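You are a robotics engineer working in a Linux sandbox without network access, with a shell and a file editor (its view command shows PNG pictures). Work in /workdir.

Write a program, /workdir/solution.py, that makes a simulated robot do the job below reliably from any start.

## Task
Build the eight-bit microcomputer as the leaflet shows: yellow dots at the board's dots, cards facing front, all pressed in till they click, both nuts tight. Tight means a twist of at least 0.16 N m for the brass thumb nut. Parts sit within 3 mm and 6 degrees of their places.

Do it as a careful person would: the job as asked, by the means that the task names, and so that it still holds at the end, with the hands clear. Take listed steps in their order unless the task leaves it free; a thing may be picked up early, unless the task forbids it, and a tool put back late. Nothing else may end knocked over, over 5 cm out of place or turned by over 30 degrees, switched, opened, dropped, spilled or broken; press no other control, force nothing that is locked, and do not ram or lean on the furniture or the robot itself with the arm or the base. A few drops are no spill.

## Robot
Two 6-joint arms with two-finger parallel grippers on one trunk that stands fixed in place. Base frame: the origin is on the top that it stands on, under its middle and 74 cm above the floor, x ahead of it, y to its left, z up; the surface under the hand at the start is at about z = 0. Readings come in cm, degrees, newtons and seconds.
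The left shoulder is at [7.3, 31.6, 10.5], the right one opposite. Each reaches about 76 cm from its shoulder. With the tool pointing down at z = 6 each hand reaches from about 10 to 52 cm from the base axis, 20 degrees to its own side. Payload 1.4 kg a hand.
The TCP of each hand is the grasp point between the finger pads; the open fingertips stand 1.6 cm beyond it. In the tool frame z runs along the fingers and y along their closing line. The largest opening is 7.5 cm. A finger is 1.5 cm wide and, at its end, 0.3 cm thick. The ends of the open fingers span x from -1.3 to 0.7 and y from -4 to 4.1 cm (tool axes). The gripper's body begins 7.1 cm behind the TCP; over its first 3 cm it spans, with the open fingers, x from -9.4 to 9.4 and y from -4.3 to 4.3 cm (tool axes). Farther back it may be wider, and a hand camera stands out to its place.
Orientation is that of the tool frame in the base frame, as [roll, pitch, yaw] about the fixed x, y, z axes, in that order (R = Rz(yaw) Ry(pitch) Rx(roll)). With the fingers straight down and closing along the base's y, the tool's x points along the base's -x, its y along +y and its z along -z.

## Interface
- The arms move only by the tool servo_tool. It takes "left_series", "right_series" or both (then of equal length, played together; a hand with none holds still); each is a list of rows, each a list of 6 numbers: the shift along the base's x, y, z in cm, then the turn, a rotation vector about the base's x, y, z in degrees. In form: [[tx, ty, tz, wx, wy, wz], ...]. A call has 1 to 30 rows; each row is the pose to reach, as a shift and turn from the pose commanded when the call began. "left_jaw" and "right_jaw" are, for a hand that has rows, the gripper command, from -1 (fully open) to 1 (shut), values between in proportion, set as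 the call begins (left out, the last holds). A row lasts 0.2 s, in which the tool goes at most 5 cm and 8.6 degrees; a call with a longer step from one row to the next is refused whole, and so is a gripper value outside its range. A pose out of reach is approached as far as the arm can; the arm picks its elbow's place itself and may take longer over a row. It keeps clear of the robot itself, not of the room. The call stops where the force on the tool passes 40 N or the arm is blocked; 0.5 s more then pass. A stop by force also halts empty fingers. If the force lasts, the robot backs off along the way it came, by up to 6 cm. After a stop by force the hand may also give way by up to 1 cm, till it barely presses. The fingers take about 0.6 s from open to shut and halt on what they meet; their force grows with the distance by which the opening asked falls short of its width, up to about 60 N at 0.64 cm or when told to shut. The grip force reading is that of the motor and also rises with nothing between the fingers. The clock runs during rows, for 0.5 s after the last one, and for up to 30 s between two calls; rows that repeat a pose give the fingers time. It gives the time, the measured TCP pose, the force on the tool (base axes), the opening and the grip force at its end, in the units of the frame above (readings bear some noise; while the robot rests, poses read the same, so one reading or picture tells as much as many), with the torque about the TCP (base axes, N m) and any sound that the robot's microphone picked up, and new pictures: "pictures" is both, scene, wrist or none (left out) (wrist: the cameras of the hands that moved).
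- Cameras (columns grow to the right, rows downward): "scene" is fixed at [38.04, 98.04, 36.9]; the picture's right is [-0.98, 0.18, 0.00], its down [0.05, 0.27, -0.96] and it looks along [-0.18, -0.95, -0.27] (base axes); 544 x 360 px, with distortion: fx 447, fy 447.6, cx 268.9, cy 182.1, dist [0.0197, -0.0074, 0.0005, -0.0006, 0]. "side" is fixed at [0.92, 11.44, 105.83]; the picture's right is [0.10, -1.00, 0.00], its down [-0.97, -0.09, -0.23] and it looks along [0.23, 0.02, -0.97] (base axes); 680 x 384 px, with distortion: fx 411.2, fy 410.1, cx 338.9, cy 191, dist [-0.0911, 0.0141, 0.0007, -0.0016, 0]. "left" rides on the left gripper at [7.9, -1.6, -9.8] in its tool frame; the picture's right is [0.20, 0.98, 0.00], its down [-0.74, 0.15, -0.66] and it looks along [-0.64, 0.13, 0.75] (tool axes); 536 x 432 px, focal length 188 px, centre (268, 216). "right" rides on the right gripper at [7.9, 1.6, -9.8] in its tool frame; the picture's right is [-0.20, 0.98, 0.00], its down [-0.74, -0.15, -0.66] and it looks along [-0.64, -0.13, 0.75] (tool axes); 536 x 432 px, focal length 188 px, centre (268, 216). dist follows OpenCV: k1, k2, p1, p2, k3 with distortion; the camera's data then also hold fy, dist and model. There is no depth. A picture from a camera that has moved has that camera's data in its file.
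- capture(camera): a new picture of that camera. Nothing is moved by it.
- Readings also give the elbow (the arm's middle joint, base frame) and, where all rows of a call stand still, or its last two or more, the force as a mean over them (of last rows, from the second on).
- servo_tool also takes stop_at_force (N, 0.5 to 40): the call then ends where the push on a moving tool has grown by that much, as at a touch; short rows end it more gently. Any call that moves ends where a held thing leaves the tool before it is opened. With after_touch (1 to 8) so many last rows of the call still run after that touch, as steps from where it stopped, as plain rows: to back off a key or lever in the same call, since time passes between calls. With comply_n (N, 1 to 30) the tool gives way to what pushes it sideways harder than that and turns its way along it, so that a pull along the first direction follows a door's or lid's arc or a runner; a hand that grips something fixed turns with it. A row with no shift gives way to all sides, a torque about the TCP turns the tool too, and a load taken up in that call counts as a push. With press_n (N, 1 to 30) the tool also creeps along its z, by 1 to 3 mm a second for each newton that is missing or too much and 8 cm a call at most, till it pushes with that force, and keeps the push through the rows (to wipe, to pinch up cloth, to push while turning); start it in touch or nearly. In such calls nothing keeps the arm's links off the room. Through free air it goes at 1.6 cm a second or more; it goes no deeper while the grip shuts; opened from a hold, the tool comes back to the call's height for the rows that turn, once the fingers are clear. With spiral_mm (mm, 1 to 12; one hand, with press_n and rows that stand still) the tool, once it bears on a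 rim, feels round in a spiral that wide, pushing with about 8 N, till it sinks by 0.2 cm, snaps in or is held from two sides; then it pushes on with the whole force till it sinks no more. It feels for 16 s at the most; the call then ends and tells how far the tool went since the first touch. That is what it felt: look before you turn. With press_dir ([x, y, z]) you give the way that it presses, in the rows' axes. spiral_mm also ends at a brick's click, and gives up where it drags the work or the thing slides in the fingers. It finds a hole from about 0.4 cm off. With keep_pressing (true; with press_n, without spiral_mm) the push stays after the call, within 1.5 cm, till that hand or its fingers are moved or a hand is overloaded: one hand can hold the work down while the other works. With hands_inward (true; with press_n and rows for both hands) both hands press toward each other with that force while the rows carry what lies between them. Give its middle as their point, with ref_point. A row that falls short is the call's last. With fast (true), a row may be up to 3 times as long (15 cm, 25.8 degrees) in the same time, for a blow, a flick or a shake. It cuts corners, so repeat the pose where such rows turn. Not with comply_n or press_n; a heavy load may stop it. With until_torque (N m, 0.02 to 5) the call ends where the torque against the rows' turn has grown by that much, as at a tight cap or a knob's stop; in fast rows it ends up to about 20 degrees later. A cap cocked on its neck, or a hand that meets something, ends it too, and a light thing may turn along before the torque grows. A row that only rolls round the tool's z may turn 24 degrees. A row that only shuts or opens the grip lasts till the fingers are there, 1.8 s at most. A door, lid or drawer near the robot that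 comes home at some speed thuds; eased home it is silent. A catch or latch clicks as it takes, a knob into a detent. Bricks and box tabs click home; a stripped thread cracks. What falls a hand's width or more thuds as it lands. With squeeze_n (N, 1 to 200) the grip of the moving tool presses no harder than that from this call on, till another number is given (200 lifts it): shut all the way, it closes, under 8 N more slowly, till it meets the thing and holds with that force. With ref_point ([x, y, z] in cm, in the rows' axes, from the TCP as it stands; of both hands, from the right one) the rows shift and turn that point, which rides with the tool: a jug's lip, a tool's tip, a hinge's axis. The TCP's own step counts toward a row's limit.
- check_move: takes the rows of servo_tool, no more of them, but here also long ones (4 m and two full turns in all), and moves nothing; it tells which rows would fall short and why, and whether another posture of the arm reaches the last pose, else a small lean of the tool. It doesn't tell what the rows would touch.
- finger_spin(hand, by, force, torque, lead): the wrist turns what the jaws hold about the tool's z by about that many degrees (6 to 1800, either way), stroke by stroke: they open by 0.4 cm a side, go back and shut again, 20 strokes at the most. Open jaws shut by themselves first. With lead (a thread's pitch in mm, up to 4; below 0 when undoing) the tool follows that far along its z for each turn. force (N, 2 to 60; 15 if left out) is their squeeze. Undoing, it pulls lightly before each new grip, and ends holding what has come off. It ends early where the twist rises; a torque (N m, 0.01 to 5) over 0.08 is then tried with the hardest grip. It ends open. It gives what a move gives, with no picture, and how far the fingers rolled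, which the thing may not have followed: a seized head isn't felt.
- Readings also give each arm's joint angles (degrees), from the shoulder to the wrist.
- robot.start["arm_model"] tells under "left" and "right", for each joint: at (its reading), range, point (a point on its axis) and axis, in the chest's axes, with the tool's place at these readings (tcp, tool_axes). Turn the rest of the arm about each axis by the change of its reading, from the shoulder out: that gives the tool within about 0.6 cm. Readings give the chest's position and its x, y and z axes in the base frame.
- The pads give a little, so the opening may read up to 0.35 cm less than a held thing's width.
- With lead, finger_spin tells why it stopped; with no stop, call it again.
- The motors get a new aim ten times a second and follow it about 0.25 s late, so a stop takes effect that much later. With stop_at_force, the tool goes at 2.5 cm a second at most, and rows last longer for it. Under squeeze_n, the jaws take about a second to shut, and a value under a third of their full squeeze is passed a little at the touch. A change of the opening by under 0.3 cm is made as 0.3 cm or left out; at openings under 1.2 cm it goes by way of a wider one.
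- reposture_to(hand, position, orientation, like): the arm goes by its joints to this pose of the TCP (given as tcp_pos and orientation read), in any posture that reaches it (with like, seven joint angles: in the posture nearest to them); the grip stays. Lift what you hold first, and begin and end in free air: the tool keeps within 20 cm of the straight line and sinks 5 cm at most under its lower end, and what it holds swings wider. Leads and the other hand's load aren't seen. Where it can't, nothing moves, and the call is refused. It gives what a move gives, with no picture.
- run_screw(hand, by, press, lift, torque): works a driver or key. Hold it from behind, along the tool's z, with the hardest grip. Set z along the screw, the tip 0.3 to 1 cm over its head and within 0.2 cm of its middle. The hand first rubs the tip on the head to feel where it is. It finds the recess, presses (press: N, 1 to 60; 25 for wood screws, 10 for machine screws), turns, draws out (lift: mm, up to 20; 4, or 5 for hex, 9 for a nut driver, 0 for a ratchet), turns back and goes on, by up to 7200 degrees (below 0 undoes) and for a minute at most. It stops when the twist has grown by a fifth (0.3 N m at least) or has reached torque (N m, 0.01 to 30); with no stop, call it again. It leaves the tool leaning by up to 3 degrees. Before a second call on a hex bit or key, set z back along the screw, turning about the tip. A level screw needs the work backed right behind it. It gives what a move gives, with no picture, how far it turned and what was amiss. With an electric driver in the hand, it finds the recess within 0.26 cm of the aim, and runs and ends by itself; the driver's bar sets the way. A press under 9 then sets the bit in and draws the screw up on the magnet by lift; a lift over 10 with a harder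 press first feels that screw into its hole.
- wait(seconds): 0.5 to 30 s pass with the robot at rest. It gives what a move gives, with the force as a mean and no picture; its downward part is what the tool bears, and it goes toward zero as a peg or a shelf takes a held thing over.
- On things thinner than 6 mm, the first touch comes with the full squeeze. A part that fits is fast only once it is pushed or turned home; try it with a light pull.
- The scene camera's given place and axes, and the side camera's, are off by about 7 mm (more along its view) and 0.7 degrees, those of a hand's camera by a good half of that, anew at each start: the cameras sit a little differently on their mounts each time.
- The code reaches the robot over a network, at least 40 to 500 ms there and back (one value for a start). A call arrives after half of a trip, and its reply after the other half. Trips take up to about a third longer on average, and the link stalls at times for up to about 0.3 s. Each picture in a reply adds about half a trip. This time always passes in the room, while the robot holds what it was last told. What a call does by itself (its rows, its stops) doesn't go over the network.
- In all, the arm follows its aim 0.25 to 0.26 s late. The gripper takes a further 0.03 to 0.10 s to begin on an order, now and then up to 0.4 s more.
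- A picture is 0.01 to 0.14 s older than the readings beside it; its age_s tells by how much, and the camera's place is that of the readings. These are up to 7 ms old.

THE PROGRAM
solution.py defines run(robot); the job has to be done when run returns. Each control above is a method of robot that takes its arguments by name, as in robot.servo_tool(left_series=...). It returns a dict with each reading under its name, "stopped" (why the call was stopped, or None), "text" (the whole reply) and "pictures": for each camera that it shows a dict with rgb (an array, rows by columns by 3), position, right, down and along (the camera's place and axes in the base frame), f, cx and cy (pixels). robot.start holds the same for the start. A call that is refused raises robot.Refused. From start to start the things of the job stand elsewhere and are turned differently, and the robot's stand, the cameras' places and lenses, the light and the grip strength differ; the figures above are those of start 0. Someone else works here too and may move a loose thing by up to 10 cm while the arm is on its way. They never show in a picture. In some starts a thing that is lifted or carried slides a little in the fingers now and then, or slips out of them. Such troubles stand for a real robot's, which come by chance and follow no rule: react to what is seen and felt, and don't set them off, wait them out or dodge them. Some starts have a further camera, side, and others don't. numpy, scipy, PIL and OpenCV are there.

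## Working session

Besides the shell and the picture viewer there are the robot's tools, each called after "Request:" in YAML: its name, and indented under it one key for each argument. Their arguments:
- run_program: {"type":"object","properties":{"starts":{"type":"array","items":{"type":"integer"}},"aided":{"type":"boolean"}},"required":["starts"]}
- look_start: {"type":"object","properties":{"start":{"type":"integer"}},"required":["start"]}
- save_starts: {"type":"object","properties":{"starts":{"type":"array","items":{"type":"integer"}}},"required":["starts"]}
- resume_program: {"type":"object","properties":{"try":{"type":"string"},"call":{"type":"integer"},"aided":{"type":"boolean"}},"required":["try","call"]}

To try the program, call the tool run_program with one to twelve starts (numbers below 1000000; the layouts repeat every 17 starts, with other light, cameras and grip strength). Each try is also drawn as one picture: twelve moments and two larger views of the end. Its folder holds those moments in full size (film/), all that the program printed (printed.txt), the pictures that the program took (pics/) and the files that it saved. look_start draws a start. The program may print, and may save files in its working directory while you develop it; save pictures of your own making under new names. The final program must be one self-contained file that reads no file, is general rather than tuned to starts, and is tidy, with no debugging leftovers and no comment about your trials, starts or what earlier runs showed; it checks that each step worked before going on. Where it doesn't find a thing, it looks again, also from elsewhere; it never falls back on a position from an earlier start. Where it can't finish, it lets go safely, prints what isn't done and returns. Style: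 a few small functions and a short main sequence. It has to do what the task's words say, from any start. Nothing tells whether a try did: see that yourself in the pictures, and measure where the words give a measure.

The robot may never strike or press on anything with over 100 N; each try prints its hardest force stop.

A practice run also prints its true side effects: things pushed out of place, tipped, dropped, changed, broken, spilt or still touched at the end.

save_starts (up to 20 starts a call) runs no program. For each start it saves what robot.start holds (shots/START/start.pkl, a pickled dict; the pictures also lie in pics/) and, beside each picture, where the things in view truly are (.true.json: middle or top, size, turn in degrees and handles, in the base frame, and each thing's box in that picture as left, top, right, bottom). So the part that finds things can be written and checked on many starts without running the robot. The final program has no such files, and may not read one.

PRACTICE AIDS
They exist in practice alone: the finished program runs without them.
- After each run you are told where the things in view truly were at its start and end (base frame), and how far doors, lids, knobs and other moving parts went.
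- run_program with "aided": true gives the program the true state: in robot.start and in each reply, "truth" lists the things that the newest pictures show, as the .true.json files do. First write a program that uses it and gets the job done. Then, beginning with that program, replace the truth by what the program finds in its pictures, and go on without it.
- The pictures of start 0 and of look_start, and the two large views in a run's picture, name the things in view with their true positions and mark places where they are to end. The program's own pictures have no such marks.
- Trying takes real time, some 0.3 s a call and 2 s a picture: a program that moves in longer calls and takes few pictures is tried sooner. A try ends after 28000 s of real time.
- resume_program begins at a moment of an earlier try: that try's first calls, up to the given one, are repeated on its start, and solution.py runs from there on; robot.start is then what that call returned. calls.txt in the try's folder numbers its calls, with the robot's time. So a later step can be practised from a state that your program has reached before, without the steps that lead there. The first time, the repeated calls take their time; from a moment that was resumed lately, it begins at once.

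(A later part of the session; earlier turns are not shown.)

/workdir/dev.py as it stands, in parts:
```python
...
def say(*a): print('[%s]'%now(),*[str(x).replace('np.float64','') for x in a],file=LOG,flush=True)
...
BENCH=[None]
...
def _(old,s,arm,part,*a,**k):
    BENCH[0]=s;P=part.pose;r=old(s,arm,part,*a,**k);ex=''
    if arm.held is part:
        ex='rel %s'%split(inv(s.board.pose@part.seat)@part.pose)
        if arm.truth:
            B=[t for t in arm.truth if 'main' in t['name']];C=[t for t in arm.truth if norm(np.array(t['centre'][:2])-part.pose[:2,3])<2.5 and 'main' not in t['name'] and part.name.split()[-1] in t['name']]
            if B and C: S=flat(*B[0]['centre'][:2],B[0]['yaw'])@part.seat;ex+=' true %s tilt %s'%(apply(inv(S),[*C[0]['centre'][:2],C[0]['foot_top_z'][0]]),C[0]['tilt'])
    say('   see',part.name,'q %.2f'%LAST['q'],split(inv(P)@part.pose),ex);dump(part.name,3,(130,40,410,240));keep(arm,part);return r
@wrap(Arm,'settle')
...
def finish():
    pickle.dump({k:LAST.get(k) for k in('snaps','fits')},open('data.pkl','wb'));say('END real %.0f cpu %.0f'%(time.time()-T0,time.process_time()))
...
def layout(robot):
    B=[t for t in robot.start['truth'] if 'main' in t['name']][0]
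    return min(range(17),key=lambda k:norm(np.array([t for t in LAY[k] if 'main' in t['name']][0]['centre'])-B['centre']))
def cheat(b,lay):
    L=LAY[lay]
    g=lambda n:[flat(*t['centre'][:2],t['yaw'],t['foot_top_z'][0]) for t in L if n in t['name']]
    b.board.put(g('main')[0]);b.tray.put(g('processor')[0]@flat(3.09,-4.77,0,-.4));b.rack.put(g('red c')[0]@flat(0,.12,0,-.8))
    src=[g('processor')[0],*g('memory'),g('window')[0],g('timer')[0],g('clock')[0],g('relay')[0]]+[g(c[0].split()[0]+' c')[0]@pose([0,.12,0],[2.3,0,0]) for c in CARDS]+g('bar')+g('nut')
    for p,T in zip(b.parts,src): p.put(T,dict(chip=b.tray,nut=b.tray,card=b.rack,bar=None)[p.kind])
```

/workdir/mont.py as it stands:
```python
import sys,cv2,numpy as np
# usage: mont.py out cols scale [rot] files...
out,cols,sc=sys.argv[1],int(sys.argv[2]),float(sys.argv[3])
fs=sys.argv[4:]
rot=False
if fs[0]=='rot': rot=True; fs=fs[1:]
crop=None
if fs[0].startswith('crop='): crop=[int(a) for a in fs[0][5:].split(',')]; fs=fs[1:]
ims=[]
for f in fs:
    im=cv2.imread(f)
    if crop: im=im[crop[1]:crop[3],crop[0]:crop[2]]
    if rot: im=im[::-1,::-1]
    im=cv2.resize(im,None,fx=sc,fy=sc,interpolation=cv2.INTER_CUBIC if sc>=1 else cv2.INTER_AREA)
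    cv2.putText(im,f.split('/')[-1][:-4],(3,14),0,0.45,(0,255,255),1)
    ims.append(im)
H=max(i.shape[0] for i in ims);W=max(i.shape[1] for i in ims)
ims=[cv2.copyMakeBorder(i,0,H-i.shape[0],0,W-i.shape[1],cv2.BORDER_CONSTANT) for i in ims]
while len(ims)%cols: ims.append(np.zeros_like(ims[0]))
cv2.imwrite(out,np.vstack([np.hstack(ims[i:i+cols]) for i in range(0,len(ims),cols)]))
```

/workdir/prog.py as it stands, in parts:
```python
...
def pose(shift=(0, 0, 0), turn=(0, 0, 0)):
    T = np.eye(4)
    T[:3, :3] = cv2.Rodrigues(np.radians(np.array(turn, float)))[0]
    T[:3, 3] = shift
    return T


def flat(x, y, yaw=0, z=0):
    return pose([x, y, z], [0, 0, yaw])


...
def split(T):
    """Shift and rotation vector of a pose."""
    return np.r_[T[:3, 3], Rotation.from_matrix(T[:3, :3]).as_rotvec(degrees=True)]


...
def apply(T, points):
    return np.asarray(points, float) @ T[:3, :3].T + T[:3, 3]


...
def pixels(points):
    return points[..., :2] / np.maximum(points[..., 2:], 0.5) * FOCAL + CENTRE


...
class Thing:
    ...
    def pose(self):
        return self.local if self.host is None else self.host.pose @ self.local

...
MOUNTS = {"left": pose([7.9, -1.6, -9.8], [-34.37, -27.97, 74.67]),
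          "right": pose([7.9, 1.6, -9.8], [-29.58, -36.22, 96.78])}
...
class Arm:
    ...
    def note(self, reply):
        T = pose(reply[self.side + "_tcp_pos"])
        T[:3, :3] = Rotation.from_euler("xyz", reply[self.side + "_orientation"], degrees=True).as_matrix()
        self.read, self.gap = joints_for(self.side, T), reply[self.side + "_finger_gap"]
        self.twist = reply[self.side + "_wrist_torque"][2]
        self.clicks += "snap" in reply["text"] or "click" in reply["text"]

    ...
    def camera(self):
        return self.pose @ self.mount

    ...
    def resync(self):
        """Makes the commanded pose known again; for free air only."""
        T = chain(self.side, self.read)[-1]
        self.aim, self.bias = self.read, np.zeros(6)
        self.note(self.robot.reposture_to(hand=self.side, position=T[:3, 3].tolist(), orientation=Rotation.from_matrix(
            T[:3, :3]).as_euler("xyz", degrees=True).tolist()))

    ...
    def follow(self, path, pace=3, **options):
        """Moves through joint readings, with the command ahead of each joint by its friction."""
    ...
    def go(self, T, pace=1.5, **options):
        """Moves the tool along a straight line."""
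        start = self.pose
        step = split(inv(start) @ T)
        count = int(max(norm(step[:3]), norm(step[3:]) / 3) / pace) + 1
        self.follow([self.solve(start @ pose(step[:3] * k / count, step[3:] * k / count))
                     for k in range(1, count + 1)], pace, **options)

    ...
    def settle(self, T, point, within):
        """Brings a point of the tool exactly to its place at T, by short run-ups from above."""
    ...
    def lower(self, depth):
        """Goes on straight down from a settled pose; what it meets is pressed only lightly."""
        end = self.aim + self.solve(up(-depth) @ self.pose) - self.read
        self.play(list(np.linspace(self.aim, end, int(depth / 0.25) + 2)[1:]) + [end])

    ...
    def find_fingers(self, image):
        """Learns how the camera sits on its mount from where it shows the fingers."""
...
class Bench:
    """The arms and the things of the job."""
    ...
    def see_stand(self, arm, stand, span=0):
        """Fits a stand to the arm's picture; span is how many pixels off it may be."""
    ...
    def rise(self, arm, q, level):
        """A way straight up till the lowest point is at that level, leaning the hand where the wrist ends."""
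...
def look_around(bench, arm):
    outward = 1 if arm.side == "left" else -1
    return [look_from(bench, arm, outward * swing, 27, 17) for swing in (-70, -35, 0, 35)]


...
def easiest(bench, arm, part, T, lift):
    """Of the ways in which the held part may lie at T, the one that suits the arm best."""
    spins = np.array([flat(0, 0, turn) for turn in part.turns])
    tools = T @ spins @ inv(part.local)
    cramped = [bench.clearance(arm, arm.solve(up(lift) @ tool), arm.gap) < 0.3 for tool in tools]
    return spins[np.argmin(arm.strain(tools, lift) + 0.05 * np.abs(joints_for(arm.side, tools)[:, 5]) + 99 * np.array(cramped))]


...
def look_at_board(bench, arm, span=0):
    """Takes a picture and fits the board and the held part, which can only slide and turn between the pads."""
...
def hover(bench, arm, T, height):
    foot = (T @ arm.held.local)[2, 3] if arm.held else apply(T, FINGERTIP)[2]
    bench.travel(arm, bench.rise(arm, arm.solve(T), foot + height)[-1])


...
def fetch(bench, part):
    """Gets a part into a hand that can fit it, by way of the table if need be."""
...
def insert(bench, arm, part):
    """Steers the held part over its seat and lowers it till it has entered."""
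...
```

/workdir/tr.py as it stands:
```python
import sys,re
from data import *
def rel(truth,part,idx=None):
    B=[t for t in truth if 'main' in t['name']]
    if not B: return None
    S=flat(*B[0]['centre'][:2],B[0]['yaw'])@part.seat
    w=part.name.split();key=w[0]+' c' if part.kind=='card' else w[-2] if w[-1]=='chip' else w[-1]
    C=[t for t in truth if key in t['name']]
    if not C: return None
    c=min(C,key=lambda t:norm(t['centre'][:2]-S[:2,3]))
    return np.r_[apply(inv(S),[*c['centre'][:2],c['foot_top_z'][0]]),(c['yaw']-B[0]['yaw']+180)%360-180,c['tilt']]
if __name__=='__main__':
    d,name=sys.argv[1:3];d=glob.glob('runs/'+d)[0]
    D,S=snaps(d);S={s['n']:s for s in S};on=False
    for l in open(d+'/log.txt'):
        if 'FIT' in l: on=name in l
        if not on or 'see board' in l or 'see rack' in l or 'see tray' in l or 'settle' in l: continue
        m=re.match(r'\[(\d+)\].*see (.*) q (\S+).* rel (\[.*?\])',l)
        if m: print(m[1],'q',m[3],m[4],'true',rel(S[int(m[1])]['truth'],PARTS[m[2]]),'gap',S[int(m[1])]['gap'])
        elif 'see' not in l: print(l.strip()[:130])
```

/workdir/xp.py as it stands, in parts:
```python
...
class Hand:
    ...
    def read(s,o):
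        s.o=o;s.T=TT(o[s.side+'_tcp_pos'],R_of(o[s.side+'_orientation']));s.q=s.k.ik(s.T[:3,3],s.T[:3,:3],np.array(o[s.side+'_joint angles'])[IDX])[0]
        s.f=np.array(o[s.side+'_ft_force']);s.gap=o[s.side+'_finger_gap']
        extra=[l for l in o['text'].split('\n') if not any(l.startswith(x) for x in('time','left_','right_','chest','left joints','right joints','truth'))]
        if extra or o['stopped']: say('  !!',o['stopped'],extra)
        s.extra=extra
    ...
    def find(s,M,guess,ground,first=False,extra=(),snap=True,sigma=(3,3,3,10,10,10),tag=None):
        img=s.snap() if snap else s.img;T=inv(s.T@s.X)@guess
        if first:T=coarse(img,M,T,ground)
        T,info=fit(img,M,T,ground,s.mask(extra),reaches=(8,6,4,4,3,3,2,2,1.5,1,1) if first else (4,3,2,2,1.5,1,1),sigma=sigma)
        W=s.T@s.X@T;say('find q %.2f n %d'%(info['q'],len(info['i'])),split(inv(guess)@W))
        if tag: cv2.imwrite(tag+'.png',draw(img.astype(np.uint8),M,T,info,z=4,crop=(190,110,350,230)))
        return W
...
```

```bash
cd /workdir && ls runs/024_start36 | grep -E "yellow|black_c" | tr '\n' ' '; python3 mont.py v/m.png 3 0.72 runs/024_start34/0498_white_card.jpg runs/024_start36/0654_yellow_card.jpg runs/024_start36/0802_black_card.jpg runs/024_start37/0653_blue_card.jpg $(ls runs/024_start36/*yellow_card.jpg | head -3 | tail -1) $(ls runs/024_start34/*white_card.jpg | head -3 | tail -1)
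```

```text
0620_yellow_card.jpg 0622_yellow_card.jpg 0629_yellow_card.jpg 0636_yellow_card.jpg 0641_yellow_card.jpg 0643_yellow_card.jpg 0650_yellow_card.jpg 0654_yellow_card.jpg 0656_yellow_card.jpg 0769_black_card.jpg 0771_black_card.jpg 0781_black_card.jpg 0786_black_card.jpg 0788_black_card.jpg 0795_black_card.jpg 0802_black_card.jpg 0804_black_card.jpg 
```

View /workdir/v/m.png

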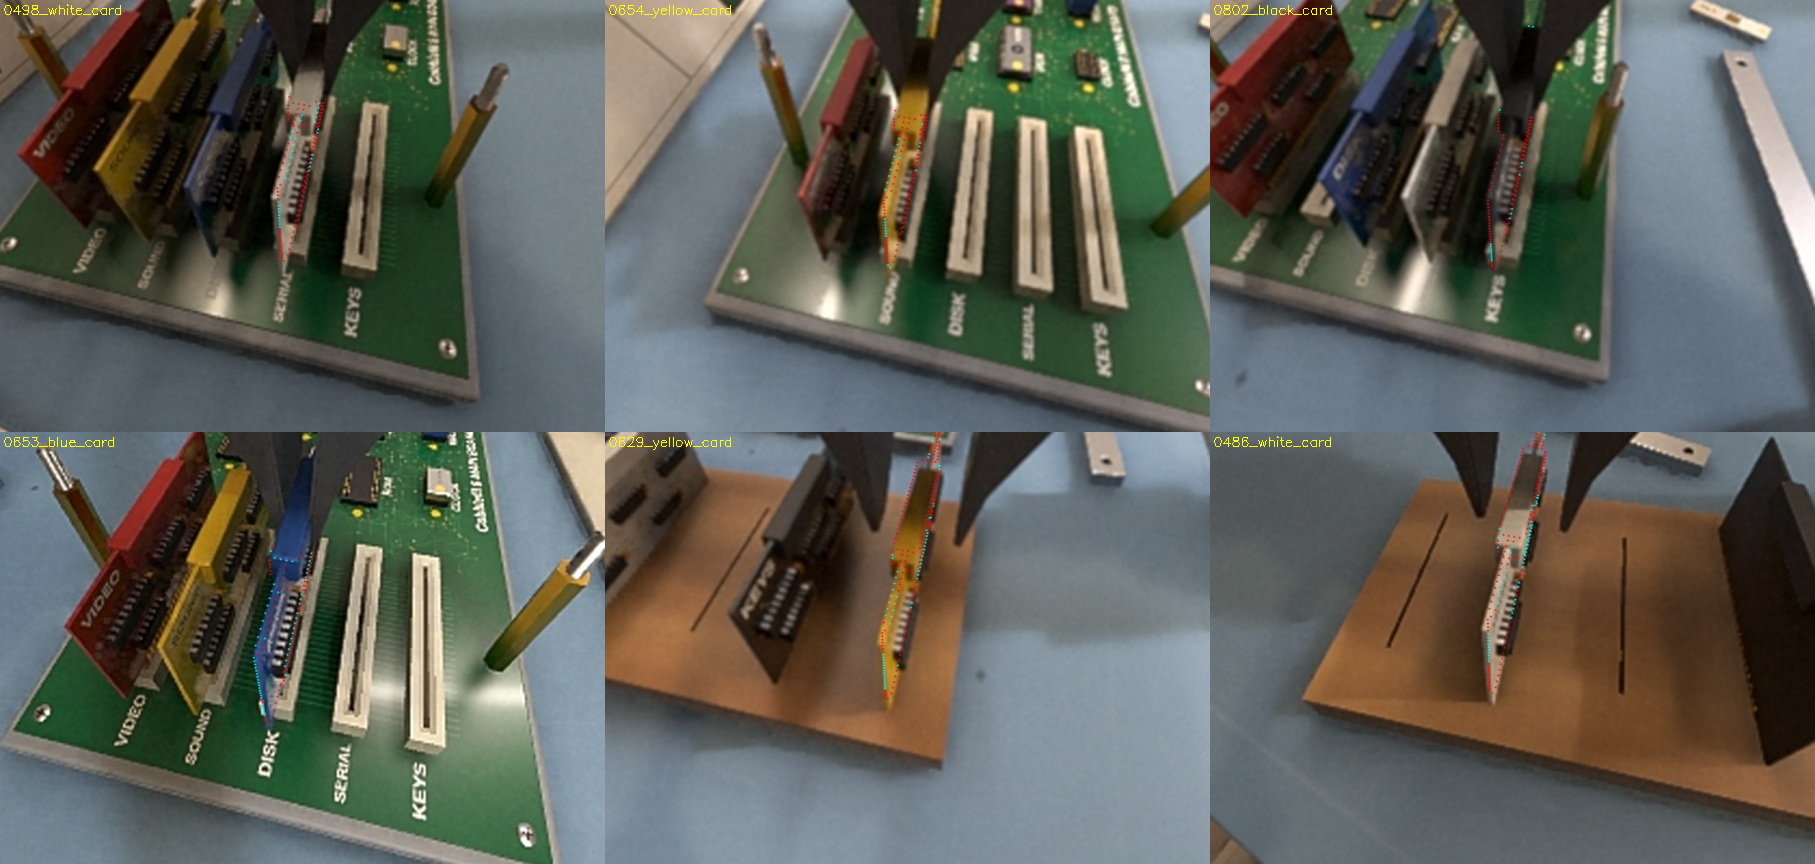

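```bash
cd /workdir && python3 tr.py 024_start36 "second mem" | tail -14; python3 tr.py 024_start38 "first mem"; python3 tr.py 024_start38 "second mem" | tail -22;  python3 tr.py 024_start36 "clock"
```

```text
[345] FIT second memory chip real 589 cpu 20
[345]  plan second memory chip left tilt 5 [-55.91  46.1   62.1   70.06  88.18 -52.46] None 0.2s
[345]  pick
[371]    grip 3.6 28.1
[372]  insert
374 q 0.46 [-0.05  0.4   2.9   0.56  0.12 -0.07] true [-0.1   0.4   2.83  0.    1.  ] gap 3.6
376 q 0.51 [ 0.14  0.32  1.72  0.76 -0.44  0.32] true [0.1  0.4  1.73 1.   1.  ] gap 3.6
385 q 0.62 [ 0.21 -0.16  0.73  0.08 -0.1  -0.4 ] true [ 0.2  -0.1   0.73  0.    0.  ] gap 3.6
[387]   !! stopped in row 1 (left hand): the held thing left the tool; the commanded pose is now the measured one []
[387] SETBACK the left arm was stopped: stopped in row 1 (left hand): the held thing left the tool; the commanded pose is now the 
[387] LOST second memory chip 1.16
[92] FIT first memory chip real 113 cpu 7
[92]  plan first memory chip left tilt 25 [-68.65  52.77  49.82  70.42  66.6  -70.91] None 1.0s
[92]  pick
[97] SETBACK the first memory chip is not where it was
[100] FIT second memory chip real 122 cpu 8
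[100]  plan second memory chip left tilt 10 [-54.58  46.85  59.91  69.27  81.75 -58.08] None 0.2s
[100]  pick
[113]    grip 3.64 25.8
[114]  insert
116 q 0.08 [ 0.06  0.43  2.97  0.39 -0.08 -0.18] true [ 0.    0.55  3.23 -1.    1.  ] gap 3.64
118 q 0.15 [ 0.09  0.21  1.33 -0.11  0.06  0.31] true [-0.02  0.35  1.63 -1.    1.  ] gap 3.64
122 q 0.28 [ 0.18 -0.49  0.62  0.09 -0.37 -0.23] true [ 0.14  0.03  1.03 -1.    1.  ] gap 3.64
124 q 0.27 [ 0.01 -0.02  0.67 -0.12 -0.02  0.28] true [-0.11  0.46  1.03 -1.    1.  ] gap 3.64
126 q 0.31 [-0.02  0.03 -0.05 -0.03 -0.    0.11] true [-0.1   0.56  0.33 -1.    1.  ] gap 3.64
[129]  press_chip
[140]    push 4 [-2.1  1.5  7.4] [-0.03 -0.04 -0.01]
[141]    push 10 [-1.4  0.8 12.5] [-0.01  0.03 -0.05]
[142]    push 16 [-0.5  0.3 19.2] [-0.05 -0.02 -0.08]
[143]    push 22 [-0.6  2.9 24.7] [-0.07  0.04 -0.24]
[144]    push 28 [-2.9  1.9 30.1] [-0.18  0.14 -0.34]
[146] SETBACK the second memory chip did not click
[496] FIT clock real 806 cpu 29
[496]  plan clock right tilt 10 [ 25.63   9.91 115.72  45.21  93.44  27.54] None 0.1s
[496]  pick
[499] SETBACK the clock is not where it was
```

```bash
cd /workdir && python3 tr.py 024_start35 "front nut" | grep -v turn | head -30; python3 tr.py 024_start36 "back nut" | grep -v turn| head -30;  python3 tr.py 024_start39 "back nut" | head -16; python3 tr.py 024_start39 "front nut" | grep -v turn| head -22
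```

```text
[975] FIT front nut real 1450 cpu 68
[975]  plan front nut right tilt 10 [ 26.54  42.09  73.07  67.7  101.26 -80.57] None 2.9s
[975]  pick
[999]    grip 2.2 57.2
[1000]  insert
1004 q 0.04 [   0.      0.21    2.92    1.77    0.23 -149.9 ] true [  -0.18    0.05    3.2  -150.      1.  ] gap 2.2
1006 q 0.05 [  -0.1     0.04    1.85    0.35    0.09 -149.99] true [  -0.27   -0.15    2.2  -150.      0.  ] gap 2.2
1009 q 0.06 [   0.03    0.23    1.1    -0.01   -0.44 -150.39] true [  -0.08    0.06    1.4  -150.      0.  ] gap 2.2
1014 q 0.05 [  -0.04    0.01    1.14    0.08   -0.06 -149.82] true [  -0.17   -0.14    1.4  -150.      0.  ] gap 2.2
1016 q 0.04 [   0.06   -0.12    0.47   -0.09    0.78 -149.86] true [  -0.07   -0.24    0.8  -150.      0.  ] gap 2.2
[1018]   !! None ['heard: thud']
[1019]  tighten
[1019]  strokes left 222 tilt 0
[1030]    grip 0.4 57.0
[1030] SETBACK the front nut is not on its stud
[1036] END real 1553 cpu 75
[856] FIT back nut real 1417 cpu 54
[856]  plan back nut left tilt 25 [-55.73  55.46  45.45  54.15  87.68  -5.14] None 3.5s
[856]  pick
[870]    grip 2.24 58.1
[871]  insert
874 q 0.49 [-0.01 -0.06  3.47  0.03 -0.34 29.64] true [-0.1 -0.3  3.6 30.   0. ] gap 2.24
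876 q 0.50 [ 0.03 -0.04  1.74  0.02 -0.18 30.03] true [-0.1 -0.3  1.9 30.   1. ] gap 2.24
882 q 0.51 [ 0.19  0.03  1.02  0.11 -0.13 29.78] true [ 0.1 -0.3  1.1 30.   1. ] gap 2.24
885 q 0.51 [-0.03 -0.03  1.05  0.14 -0.02 29.93] true [-0.1 -0.3  1.2 30.   1. ] gap 2.24
887 q 0.53 [-0.04 -0.07  0.64  0.53 -0.3  29.93] true [-0.1 -0.4  0.8 30.   1. ] gap 2.24
[890]  tighten
[890]  strokes left 222 tilt 5
[907]    grip 0.41 57.8
[907] SETBACK the back nut is not on its stud
[583] FIT back nut real 845 cpu 43
[583]  plan back nut right tilt 5 [ 15.71  18.87 105.95  52.95  83.4  106.61] [41.  3.  0.  0.  0.  0.] 4.1s
[583]  pick
[596]    grip 2.28 50.7
[597]  set_down
[604]  plan back nut left tilt 5 [-38.08  46.38  61.6   70.76  90.62  24.44] None 2.4s
[604]  pick
[622]    grip 2.28 51.1
[623]  insert
625 q 0.43 [ 0.15  0.31  3.81  0.72 -1.12 74.95] true [ 0.15  0.31  3.8  75.    1.  ] gap 2.28
627 q 0.48 [-0.15  0.28  1.87  0.32  0.05 75.41] true [-0.15  0.21  1.9  76.    1.  ] gap 2.28
638 q 0.41 [ 0.09  0.15  1.76  1.02 -1.03 75.  ] true [ 0.14  0.11  1.8  75.    1.  ] gap 2.28
649 q 0.42 [ 0.1   0.19  1.75  0.78 -1.2  74.99] true [ 0.04  0.11  1.8  75.    1.  ] gap 2.28
660 q 0.44 [ 0.1   0.26  1.74  0.22 -1.14 75.08] true [ 0.05  0.21  1.8  75.    0.  ] gap 2.28
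671 q 0.45 [ 0.08  0.3   1.73  0.68 -1.14 75.09] true [ 0.05  0.21  1.8  75.    0.  ] gap 2.28
673 q 0.43 [ 0.07  0.28  1.74  1.36 -2.56 75.01] true [ 0.05  0.21  1.8  75.    2.  ] gap 2.28
[828] FIT front nut real 1460 cpu 63
[828]  plan front nut right tilt 25 [ 39.74  33.7   83.83  66.99 112.38 101.82] None 5.0s
[828]  pick
[845]    grip 2.28 50.9
[846]  insert
850 q 0.23 [  0.12  -0.08   2.87  -0.23  -0.42 135.68] true [  0.65  -0.2    3.1  136.     1.  ] gap 2.28
852 q 0.22 [ -0.01  -0.14   1.52   0.04  -0.08 135.1 ] true [  0.45  -0.2    1.8  136.     0.  ] gap 2.28
857 q 0.15 [ -0.03   0.25   1.06   0.01   0.41 134.92] true [  0.46   0.2    1.3  135.     1.  ] gap 2.28
859 q 0.21 [  0.12  -0.05   0.98  -0.22  -0.02 134.86] true [  0.55  -0.1    1.2  135.     1.  ] gap 2.28
865 q 0.21 [ -0.21   0.1    1.29   0.75  -0.03 135.13] true [  0.36   0.     1.6  136.     0.  ] gap 2.28
875 q 0.21 [  0.1   -0.04   1.07  -0.06   0.38 134.95] true [  0.55  -0.1    1.3  136.     1.  ] gap 2.28
877 q 0.17 [ -0.    -0.05   0.52   0.6    0.42 134.97] true [  0.55  -0.1    0.8  136.     0.  ] gap 2.28
[879]   !! None ['heard: thud']
[880]  tighten
[880]  strokes left 126 tilt 0
[892]    grip 0.42 50.8
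[892] SETBACK the front nut is not on its stud
[898] END real 1591 cpu 74
```

```bash
cd /workdir && R=runs/024_start; python3 mont.py v/m.png 4 0.55 $(ls ${R}35/*front_nut.jpg | sed -n '1p;2p;4p;6p') $(ls ${R}36/*back_nut.jpg | sed -n '1p;3p;4p;7p') $(ls ${R}39/*front_nut.jpg | sed -n '1p;3p;4p;7p') $(ls ${R}38/*second_mem*.jpg | sed -n '3p;4p;5p;8p')
```

```text
(no output)
```

View /workdir/v/m.png

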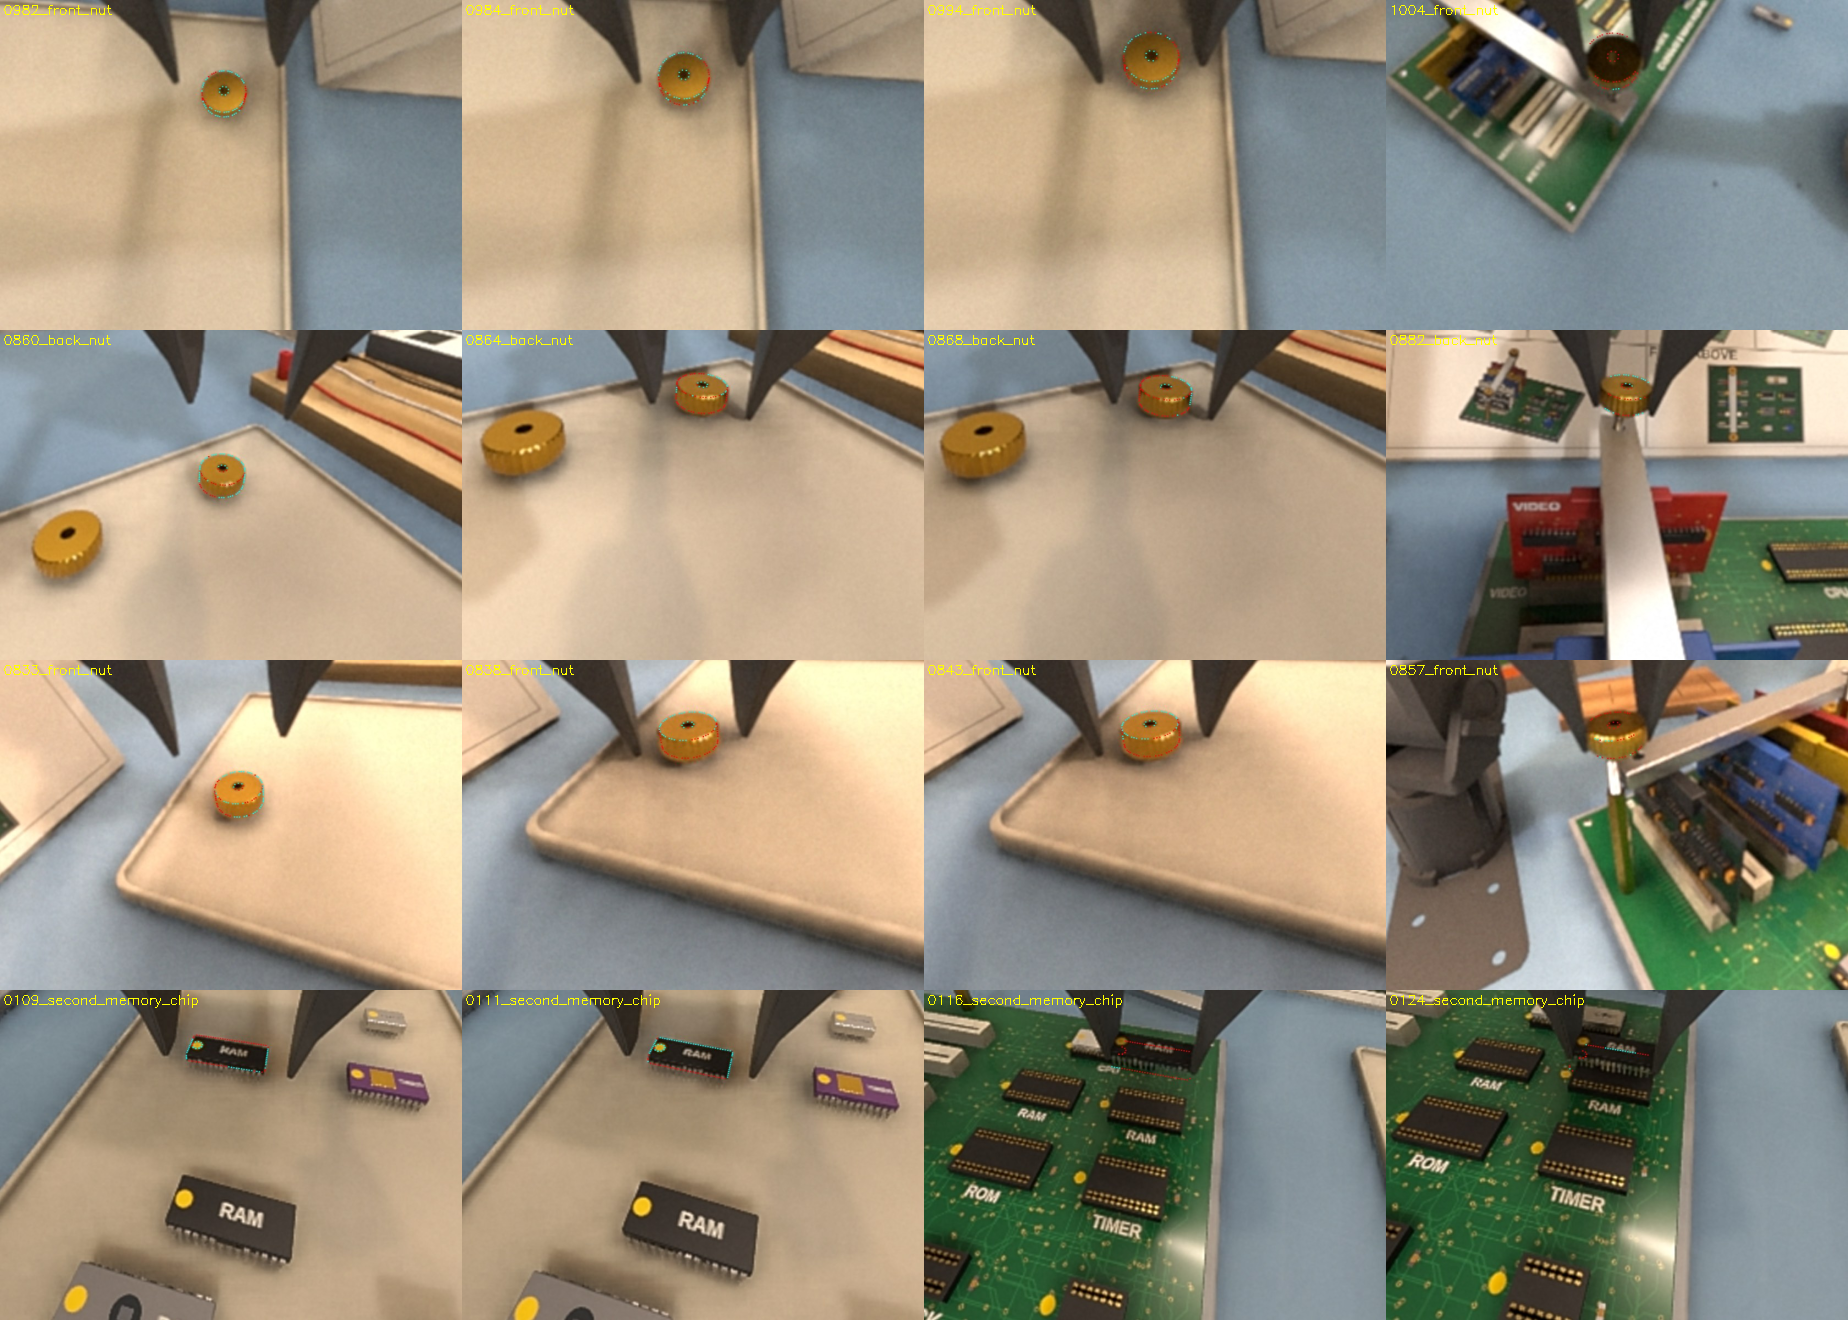

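```bash
cd /workdir && cat >> dev.py <<'E'
def opening(robot):
    b=Bench(robot);BENCH[0]=b
    for a in b.arms: a.resync();a.follow(b.rise(a,a.read,15.5))
    V={a:look_around(b,a) for a in b.arms[::-1]}
    for a in b.arms:
        q=a.find_fingers(np.mean([v.image for v in V[a]],0));say('mount',a.side,'%.2f'%q,split(a.mount@inv(MOUNTS[a.side])))
        for v in V[a]: v.mount=a.mount
    cheat(b,layout(robot))
    for s in b.stands:
        for a in b.arms:
            v=min(V[a],key=lambda v:norm(pixels(apply(inv(v.camera),s.pose[:3,3]))-[268,130])+1e3*(apply(inv(v.camera),s.pose[:3,3])[2]<3))
            if norm((pixels(apply(inv(v.camera),s.pose[:3,3]))-[268,130])/[2,1])<100 and norm(v.camera[:2,3]-s.pose[:2,3])<32: b.see_stand(v,s,40)
    return b
def true_rel(truth,part):
    B=[t for t in truth or [] if 'main' in t['name']]
    if not B: return None
    S=flat(*B[0]['centre'][:2],B[0]['yaw'])@part.seat
    w=part.name.split();key=w[0]+' c' if part.kind=='card' else w[-2] if w[-1]=='chip' else w[-1]
    C=[t for t in truth if key in t['name']]
    if not C: return None
    c=min(C,key=lambda t:norm(t['centre'][:2]-S[:2,3]))
    return np.r_[apply(inv(S),[*c['centre'][:2],c['foot_top_z'][0]]),(c['yaw']-B[0]['yaw']+180)%360-180,c['tilt']]
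E
python3 - <<'E'
import re
s=open('/workdir/dev.py').read()
a=s.index("        if arm.truth:\n            B=");b=s.index("    say('   see',part.name")
s=s[:a]+"        ex+=' true %s'%true_rel(arm.truth,part)\n"+s[b:]
open('/workdir/dev.py','w').write(s)
E
cat > solution.py <<'E'
import sys; sys.path.insert(0,'/workdir')
from dev import *
def run(robot):
  try:
    b=opening(robot)
    k={0:1,1:8,2:13,3:5,5:9,10:14}[layout(robot)];part=b.parts[k]
    fetch(b,part);arm=part.host
    seat = part.seat @ easiest(b, arm, part, b.board.pose @ part.seat, part.depth + 1.5)
    tool=lambda height, aside=(0, 0): b.board.pose @ pose([*aside, part.depth + height]) @ seat @ inv(part.local)
    hover(b,arm,tool(0),2.5);look_at_board(b,arm,24)
    for aside in ((0,.35),(.35,0),(0,-.35),(-.35,0),(.3,.3),(-.4,-.4)):
        say('TRY',aside)
        arm.go(tool(1, aside), 1);look_at_board(b,arm)
        for _ in range(2): arm.settle(tool(0.3, aside), part.local[:3, 3], 0.07);look_at_board(b,arm)
        arm.lower(.6);look_at_board(b,arm)
        P=arm.pose@part.local;t=arm.t
        o=robot.servo_tool(**{arm.side+'_series':[[0]*6]*3},press_n=6,spiral_mm=6,press_dir=[0,0,-1]);arm.note(o)
        say('SPIRAL',arm.t-t,arm.F,(arm.pose@part.local)[:3,3]-P[:3,3]);look_at_board(b,arm)
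        for i in range(4):
            o=robot.servo_tool(**{arm.side+'_series':[[0,0,.5,0,0,0],[0,0,1,0,0,0]]});arm.note(o);say('  up',arm.F,(arm.pose@part.local)[:3,3]-P[:3,3])
        arm.resync()
  except Exception: say(traceback.format_exc());print('crash')
  finally: finish()
E
```

```text
(no output)
```

Request:
run_program:
  starts: [51,52,53,54]
  aided: true

```text
start 51: the program ran to its end; ended at 305 s after 146 calls; force stops 0; side effects: eb ram1 is still touched; picture: runs/025_start51/film.png
truly, at the start (base frame, cm): green main board middle [38.1, 14.7, 4.9], turned -89.0 degrees; hold-down bar middle [38.1, 32.6, 0.5], turned -96.0 degrees; white processor chip middle [29.2, -10.0, 0.8], turned -89.0 degrees; black memory chip middle [19.8, -17.1, 0.8], turned -89.0 degrees; black memory chip middle [24.4, -9.8, 0.8], turned -89.0 degrees; grey window chip middle [14.8, -10.0, 0.8], turned -89.0 degrees; purple timer chip middle [24.6, -17.0, 0.8], turned -89.0 degrees; silver clock module middle [29.4, -17.4, 0.9], turned -89.0 degrees; blue relay middle [15.0, -17.2, 1.3], turned -89.0 degrees; red circuit card middle [30.4, 45.1, 3.9], turned -75.0 degrees; yellow circuit card middle [22.3, 42.9, 3.9], turned -75.0 degrees; blue circuit card middle [38.5, 47.3, 3.9], turned -75.0 degrees; white circuit card middle [34.5, 46.2, 3.9], turned -75.0 degrees; black circuit card middle [26.4, 44.0, 3.9], turned -75.0 degrees; brass thumb nut middle [34.2, -16.5, 1.1], turned -89.0 degrees; brass thumb nut middle [34.0, -9.3, 1.1], turned -89.0 degrees
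truly, at the end (base frame, cm): green main board middle [38.1, 14.7, 4.9], turned -89.0 degrees; hold-down bar middle [38.1, 32.6, 0.5], turned -96.0 degrees; white processor chip middle [29.2, -10.0, 0.8], turned -89.0 degrees; black memory chip middle [38.9, 13.4, 3.5], turned -89.0 degrees; black memory chip middle [24.4, -9.8, 0.8], turned -89.0 degrees; grey window chip middle [14.8, -10.0, 0.8], turned -89.0 degrees; purple timer chip middle [24.6, -17.0, 0.8], turned -89.0 degrees; silver clock module middle [29.4, -17.4, 0.9], turned -89.0 degrees; blue relay middle [15.0, -17.2, 1.3], turned -89.0 degrees; red circuit card middle [30.4, 45.1, 3.9], turned -75.0 degrees; yellow circuit card middle [22.3, 42.9, 3.9], turned -75.0 degrees; blue circuit card middle [38.5, 47.3, 3.9], turned -75.0 degrees; white circuit card middle [34.5, 46.2, 3.9], turned -75.0 degrees; black circuit card middle [26.4, 44.0, 3.9], turned -75.0 degrees; brass thumb nut middle [34.2, -16.5, 1.1], turned -89.0 degrees; brass thumb nut middle [34.0, -9.3, 1.1], turned -89.0 degrees

start 52: the program ran to its end; ended at 366 s after 159 calls; force stops 0; side effects: eb yellow is still touched; picture: runs/025_start52/film.png
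truly, at the start (base frame, cm): green main board middle [28.7, 2.4, 4.9], turned -93.0 degrees; hold-down bar middle [49.0, 20.5, 0.5], turned -5.0 degrees; white processor chip middle [42.6, -18.8, 0.8], turned -90.0 degrees; black memory chip middle [33.0, -25.5, 0.8], turned -90.0 degrees; black memory chip middle [37.8, -18.4, 0.8], turned -90.0 degrees; grey window chip middle [28.2, -18.3, 0.8], turned -90.0 degrees; purple timer chip middle [37.8, -25.6, 0.8], turned -90.0 degrees; silver clock module middle [42.6, -26.2, 0.9], turned -90.0 degrees; blue relay middle [28.2, -25.5, 1.3], turned -90.0 degrees; red circuit card middle [27.6, 37.0, 3.9], turned -102.0 degrees; yellow circuit card middle [19.3, 38.8, 3.9], turned -102.0 degrees; blue circuit card middle [35.8, 35.2, 3.9], turned -102.0 degrees; white circuit card middle [31.7, 36.1, 3.9], turned -102.0 degrees; black circuit card middle [23.4, 37.9, 3.9], turned -102.0 degrees; brass thumb nut middle [47.4, -25.4, 1.1], turned -90.0 degrees; brass thumb nut middle [47.4, -18.2, 1.1], turned -90.0 degrees
truly, at the end (base frame, cm): green main board middle [28.7, 2.4, 4.9], turned -93.0 degrees; hold-down bar middle [49.0, 20.5, 0.5], turned -5.0 degrees; white processor chip middle [42.6, -18.8, 0.8], turned -90.0 degrees; black memory chip middle [33.0, -25.5, 0.8], turned -90.0 degrees; black memory chip middle [37.8, -18.4, 0.8], turned -90.0 degrees; grey window chip middle [28.2, -18.3, 0.8], turned -90.0 degrees; purple timer chip middle [37.8, -25.6, 0.8], turned -90.0 degrees; silver clock module middle [42.6, -26.2, 0.9], turned -90.0 degrees; blue relay middle [28.2, -25.5, 1.3], turned -90.0 degrees; red circuit card middle [27.5, 37.0, 3.9], turned -102.0 degrees; yellow circuit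 card middle [30.5, 8.9, 8.0], turned -93.0 degrees; blue circuit card middle [35.7, 35.3, 3.9], turned -102.0 degrees; white circuit card middle [31.6, 36.1, 3.9], turned -102.0 degrees; black circuit card middle [23.4, 37.9, 3.9], turned -102.0 degrees; brass thumb nut middle [47.4, -25.4, 1.1], turned -90.0 degrees; brass thumb nut middle [47.4, -18.2, 1.1], turned -90.0 degrees

start 53: the program ran to its end; ended at 419 s after 165 calls; force stops 0; side effects: eb nut0 is still touched; picture: runs/025_start53/film.png
truly, at the start (base frame, cm): green main board middle [34.6, 16.1, 4.9], turned -90.0 degrees; hold-down bar middle [16.8, 19.6, 0.5], turned -174.0 degrees; white processor chip middle [33.1, -9.3, 0.8], turned -93.0 degrees; black memory chip middle [23.2, -15.7, 0.8], turned -93.0 degrees; black memory chip middle [28.3, -8.7, 0.8], turned -93.0 degrees; grey window chip middle [18.7, -8.3, 0.8], turned -93.0 degrees; purple timer chip middle [28.0, -15.9, 0.8], turned -93.0 degrees; silver clock module middle [32.8, -16.7, 0.9], turned -93.0 degrees; blue relay middle [18.4, -15.5, 1.3], turned -93.0 degrees; red circuit card middle [32.6, 40.0, 3.9], turned -86.0 degrees; yellow circuit card middle [24.2, 39.4, 3.9], turned -86.0 degrees; blue circuit card middle [40.9, 40.7, 3.9], turned -86.0 degrees; white circuit card middle [36.7, 40.3, 3.9], turned -86.0 degrees; black circuit card middle [28.4, 39.7, 3.9], turned -86.0 degrees; brass thumb nut middle [37.6, -16.1, 1.1], turned -93.0 degrees; brass thumb nut middle [37.9, -8.9, 1.1], turned -93.0 degrees
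truly, at the end (base frame, cm): green main board middle [34.6, 16.1, 4.9], turned -90.0 degrees; hold-down bar middle [16.8, 19.6, 0.5], turned -174.0 degrees; white processor chip middle [33.1, -9.3, 0.8], turned -93.0 degrees; black memory chip middle [23.2, -15.7, 0.8], turned -93.0 degrees; black memory chip middle [28.3, -8.7, 0.8], turned -93.0 degrees; grey window chip middle [18.7, -8.3, 0.8], turned -93.0 degrees; purple timer chip middle [28.0, -15.9, 0.8], turned -93.0 degrees; silver clock module middle [32.8, -16.7, 0.9], turned -93.0 degrees; blue relay middle [18.4, -15.5, 1.3], turned -93.0 degrees; red circuit card middle [32.6, 40.0, 3.9], turned -86.0 degrees; yellow circuit card middle [24.2, 39.4, 3.9], turned -86.0 degrees; blue circuit card middle [40.9, 40.7, 3.9], turned -86.0 degrees; white circuit card middle [36.7, 40.3, 3.9], turned -86.0 degrees; black circuit card middle [28.4, 39.7, 3.9], turned -86.0 degrees; brass thumb nut middle [42.5, 22.2, 11.6], turned -13.0 degrees; brass thumb nut middle [37.9, -8.9, 1.1], turned -93.0 degrees

start 54: the program ran to its end; ended at 379 s after 162 calls; force stops 0; side effects: eb clock is still touched; picture: runs/025_start54/film.png
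truly, at the start (base frame, cm): green main board middle [35.2, 3.7, 4.9], turned -10.0 degrees; hold-down bar middle [28.9, 24.8, 0.5], turned -94.0 degrees; white processor chip middle [40.5, -17.7, 0.8], turned -95.0 degrees; black memory chip middle [30.3, -23.6, 0.8], turned -95.0 degrees; black memory chip middle [35.7, -16.8, 0.8], turned -95.0 degrees; grey window chip middle [26.2, -16.0, 0.8], turned -95.0 degrees; purple timer chip middle [35.1, -24.0, 0.8], turned -95.0 degrees; silver clock module middle [39.8, -25.0, 0.9], turned -95.0 degrees; blue relay middle [25.5, -23.2, 1.3], turned -95.0 degrees; red circuit card middle [27.0, 36.4, 3.9], turned -82.0 degrees; yellow circuit card middle [18.7, 35.2, 3.9], turned -82.0 degrees; blue circuit card middle [35.3, 37.5, 3.9], turned -82.0 degrees; white circuit card middle [31.2, 36.9, 3.9], turned -82.0 degrees; black circuit card middle [22.8, 35.8, 3.9], turned -82.0 degrees; brass thumb nut middle [44.7, -24.7, 1.1], turned -95.0 degrees; brass thumb nut middle [45.3, -17.5, 1.1], turned -95.0 degrees
truly, at the end (base frame, cm): green main board middle [35.2, 3.7, 4.9], turned -10.0 degrees; hold-down bar middle [28.9, 24.8, 0.5], turned -94.0 degrees; white processor chip middle [40.5, -17.7, 0.8], turned -95.0 degrees; black memory chip middle [30.3, -23.6, 0.8], turned -95.0 degrees; black memory chip middle [35.7, -16.8, 0.8], turned -95.0 degrees; grey window chip middle [26.2, -16.0, 0.8], turned -95.0 degrees; purple timer chip middle [35.1, -24.0, 0.8], turned -95.0 degrees; silver clock module middle [37.1, -2.3, 3.6], turned -10.0 degrees; blue relay middle [25.5, -23.2, 1.3], turned -95.0 degrees; red circuit card middle [27.0, 36.4, 3.9], turned -82.0 degrees; yellow circuit card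 middle [18.7, 35.2, 3.9], turned -82.0 degrees; blue circuit card middle [35.3, 37.5, 3.9], turned -82.0 degrees; white circuit card middle [31.2, 36.9, 3.9], turned -82.0 degrees; black circuit card middle [22.8, 35.8, 3.9], turned -82.0 degrees; brass thumb nut middle [44.7, -24.7, 1.1], turned -95.0 degrees; brass thumb nut middle [45.3, -17.5, 1.1], turned -95.0 degrees
```

```bash
cd /workdir && for s in 51 52 53 54; do echo == $s; python3 - $s <<'E'
import sys,re
L=open('runs/025_start%s/log.txt'%sys.argv[1]).read().split('\n')
for i,l in enumerate(L):
    if 'SPIRAL' in l:
        pre=[x for x in L[:i] if 'true' in x][-1];post=[x for x in L[i:] if 'true' in x][0]
        msg=L[i-1][L[i-1].find('!!'):][:200] if '!!' in L[i-1] else ''
        print(pre.split('true')[1],'->',post.split('true')[1],l.split('SPIRAL')[1][:24],msg)
E
done; grep -A6 -m1 SPIRAL runs/025_start51/log.txt | cut -c1-120
```

```text
== 51
 [-0.05  0.75  0.33  0.    1.  ] ->  [-0.15  0.85  0.33  1.    3.  ]  17.10000000000001 [-3.4 !! None ['the left tool went since the first touch: [-0.02, 0.12, -0.01]']
 [0.24 0.34 0.33 0.   1.  ] ->  [0.15 0.45 0.33 0.   1.  ]  17.100000000000023 [-6. !! None ['the left tool went since the first touch: [0.07, 0.15, 0.0]']
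 [-0.06  0.05  0.13  0.    0.  ] ->  [-0.06  0.05  0.03  0.    2.  ]  17.69999999999999 [-7.8 !! None ['the left tool went since the first touch: [0.0, 0.07, -0.01]']
 [-0.36  0.35  0.33  1.    1.  ] ->  [-0.35  0.45  0.33  0.    1.  ]  17.099999999999994 [-7. !! None ['the left tool went since the first touch: [0.03, 0.09, -0.02]']
 [0.35 0.54 0.33 1.   1.  ] ->  [0.25 0.64 0.33 0.   2.  ]  17.099999999999994 [-6. !! None ['the left tool went since the first touch: [0.04, 0.11, 0.01]']
 [-0.36 -0.15  0.33  1.    1.  ] ->  [-0.36 -0.05  0.33  0.    4.  ]  17.0 [-4.9 -0.5  5.7] [ !! None ['the left tool went since the first touch: [0.06, 0.07, 0.02]']
== 52
 [-0.06  0.38  0.8   0.    0.  ] ->  [-0.48  0.75 -0.5   0.    1.  ]  9.900000000000006 [ 0.9 !! stopped in row 3 (left hand): it sank and bears again, or is held from two sides; the commanded pose is now the measured one ['the left tool went since the first touch: [0.42, 0.33, -1.15]']
 [ 0.26 -0.01  0.6   0.    0.  ] ->  [ 0.06 -0.12  0.4   0.    2.  ]  18.30000000000001 [ 0.  !! None ['the left tool went since the first touch: [-0.13, 0.16, -0.23]']
 [ 0.07 -0.32  0.8   0.    0.  ] ->  [-0.03 -0.32  0.8   0.    1.  ]  17.700000000000017 [-2. !! None ['the left tool went since the first touch: [-0.09, 0.15, -0.01]']
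 [-0.34 -0.04  0.8   0.    1.  ] ->  [-0.44 -0.14  0.3  -1.    4.  ]  17.69999999999999 [ 3.9 !! None ['the left tool went since the first touch: [-0.17, -0.09, -0.24]']
 [0.24 0.39 0.8  0.   0.  ] ->  [-0.2   1.07 -0.4   0.    0.  ]  9.0 [-0.2 -0.6  2.8] [  !! stopped in row 3 (left hand): it sank and bears again, or is held from two sides; the commanded pose is now the measured one ['the left tool went since the first touch: [0.64, 0.39, -1.22]']
 [-0.42 -0.44  0.8   0.    0.  ] ->  [-0.32 -0.54  0.7   0.    2.  ]  17.80000000000001 [ 0.9 !! None ['the left tool went since the first touch: [-0.17, -0.08, 0.04]']
== 53
 [ 0.   0.3  0.8 76.   1. ] ->  [-0.3  0.4  0.7 76.   3. ]  18.599999999999994 [-8. !! None ['the left tool went since the first touch: [0.03, 0.34, -0.01]']
 [ 0.3 -0.1  0.8 76.   2. ] ->  [ 1.6  0.1 -7.1 76.   1. ]  21.099999999999994 [ 0. !! stopped in row 3 (left hand): it sank and bears again, or is held from two sides; the commanded pose is now the measured one ['the left tool went since the first touch: [0.18, -1.28, -7.95]']
 [ 0.  -0.4  0.8 76.   1. ] ->  [-0.1  0.   0.5 77.   0. ]  18.19999999999999 [-5.5 !! None ['the left tool went since the first touch: [0.36, 0.0, -0.34]']
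 [-0.3  0.   0.8 76.   4. ] ->  [-0.5 -0.2  0.6 76.   7. ]  18.19999999999999 [-4.4 !! None ['the left tool went since the first touch: [-0.21, 0.21, -0.04]']
 [ 0.3  0.3  0.7 77.   4. ] ->  [ 1.7  0.3 -7.1 76.   3. ]  20.0 [-0.5 -0.4  2. ] [ !! stopped in row 3 (left hand): it sank and bears again, or is held from two sides; the commanded pose is now the measured one ['the left tool went since the first touch: [0.03, -1.43, -7.89]']
 [-0.4 -0.4  0.7 76.   3. ] ->  [ 0.   0.   0.5 78.   0. ]  18.19999999999999 [-6.1 !! None ['the left tool went since the first touch: [0.34, -0.39, -0.32]']
== 54
 [-0.07  0.32  0.33  1.    2.  ] ->  [-0.07  0.32  0.33  0.    1.  ]  17.599999999999994 [ 0. !! None ['the right tool went since the first touch: [0.06, 0.03, -0.03]']
 [0.38 0.1  0.33 1.   1.  ] ->  [0.38 0.1  0.33 0.   2.  ]  18.099999999999994 [-7. !! None ['the right tool went since the first touch: [0.01, 0.08, 0.01]']
 [ 0.03 -0.27  0.33  1.    0.  ] ->  [ 0.03 -0.27  0.33  0.    3.  ]  17.900000000000006 [-6. !! None ['the right tool went since the first touch: [0.02, 0.08, 0.02]']
 [-0.41 -0.04  0.33  1.    0.  ] ->  [-0.41 -0.04  0.33  0.    3.  ]  17.69999999999999 [-5.9 !! None ['the right tool went since the first touch: [-0.01, 0.08, 0.02]']
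 [0.42 0.41 0.33 1.   1.  ] ->  [0.42 0.41 0.33 0.   3.  ]  18.099999999999966 [-4. !! None ['the right tool went since the first touch: [-0.01, 0.05, 0.0]']
 [-0.36 -0.34  0.33  0.    1.  ] ->  [-0.36 -0.34  0.33  0.    3.  ]  17.80000000000001 [-5.2 !! None ['the right tool went since the first touch: [-0.01, 0.06, 0.02]']
[53] SPIRAL 17.10000000000001 [-3.4 -0.3  6.4] [ 0.06  0.09 -0.03]
[54]    see board (0,) q 0.53 [ 0.   -0.03 -0.02 -0.12  0.14 -0.  ]
[54]    see first memory chip q 0.42 [ 0. -0. -0. -0.  0. -0.] rel [-0.13  0.58  0.59  3.11 -0.85  0.09] true [-0.15  0.
[55]   up [-4.4  0.9  1.4] [ 0.05  0.11 -0.01]
[56]   up [-6.2  1.6 -0.8] [-0.89  0.81  0.07]
[57]   up [-4.5  1.2 -2.9] [-1.02  0.88  0.7 ]
[58]   up [-2.7  1.6 -1.6] [-1.14  0.96  1.34]
```

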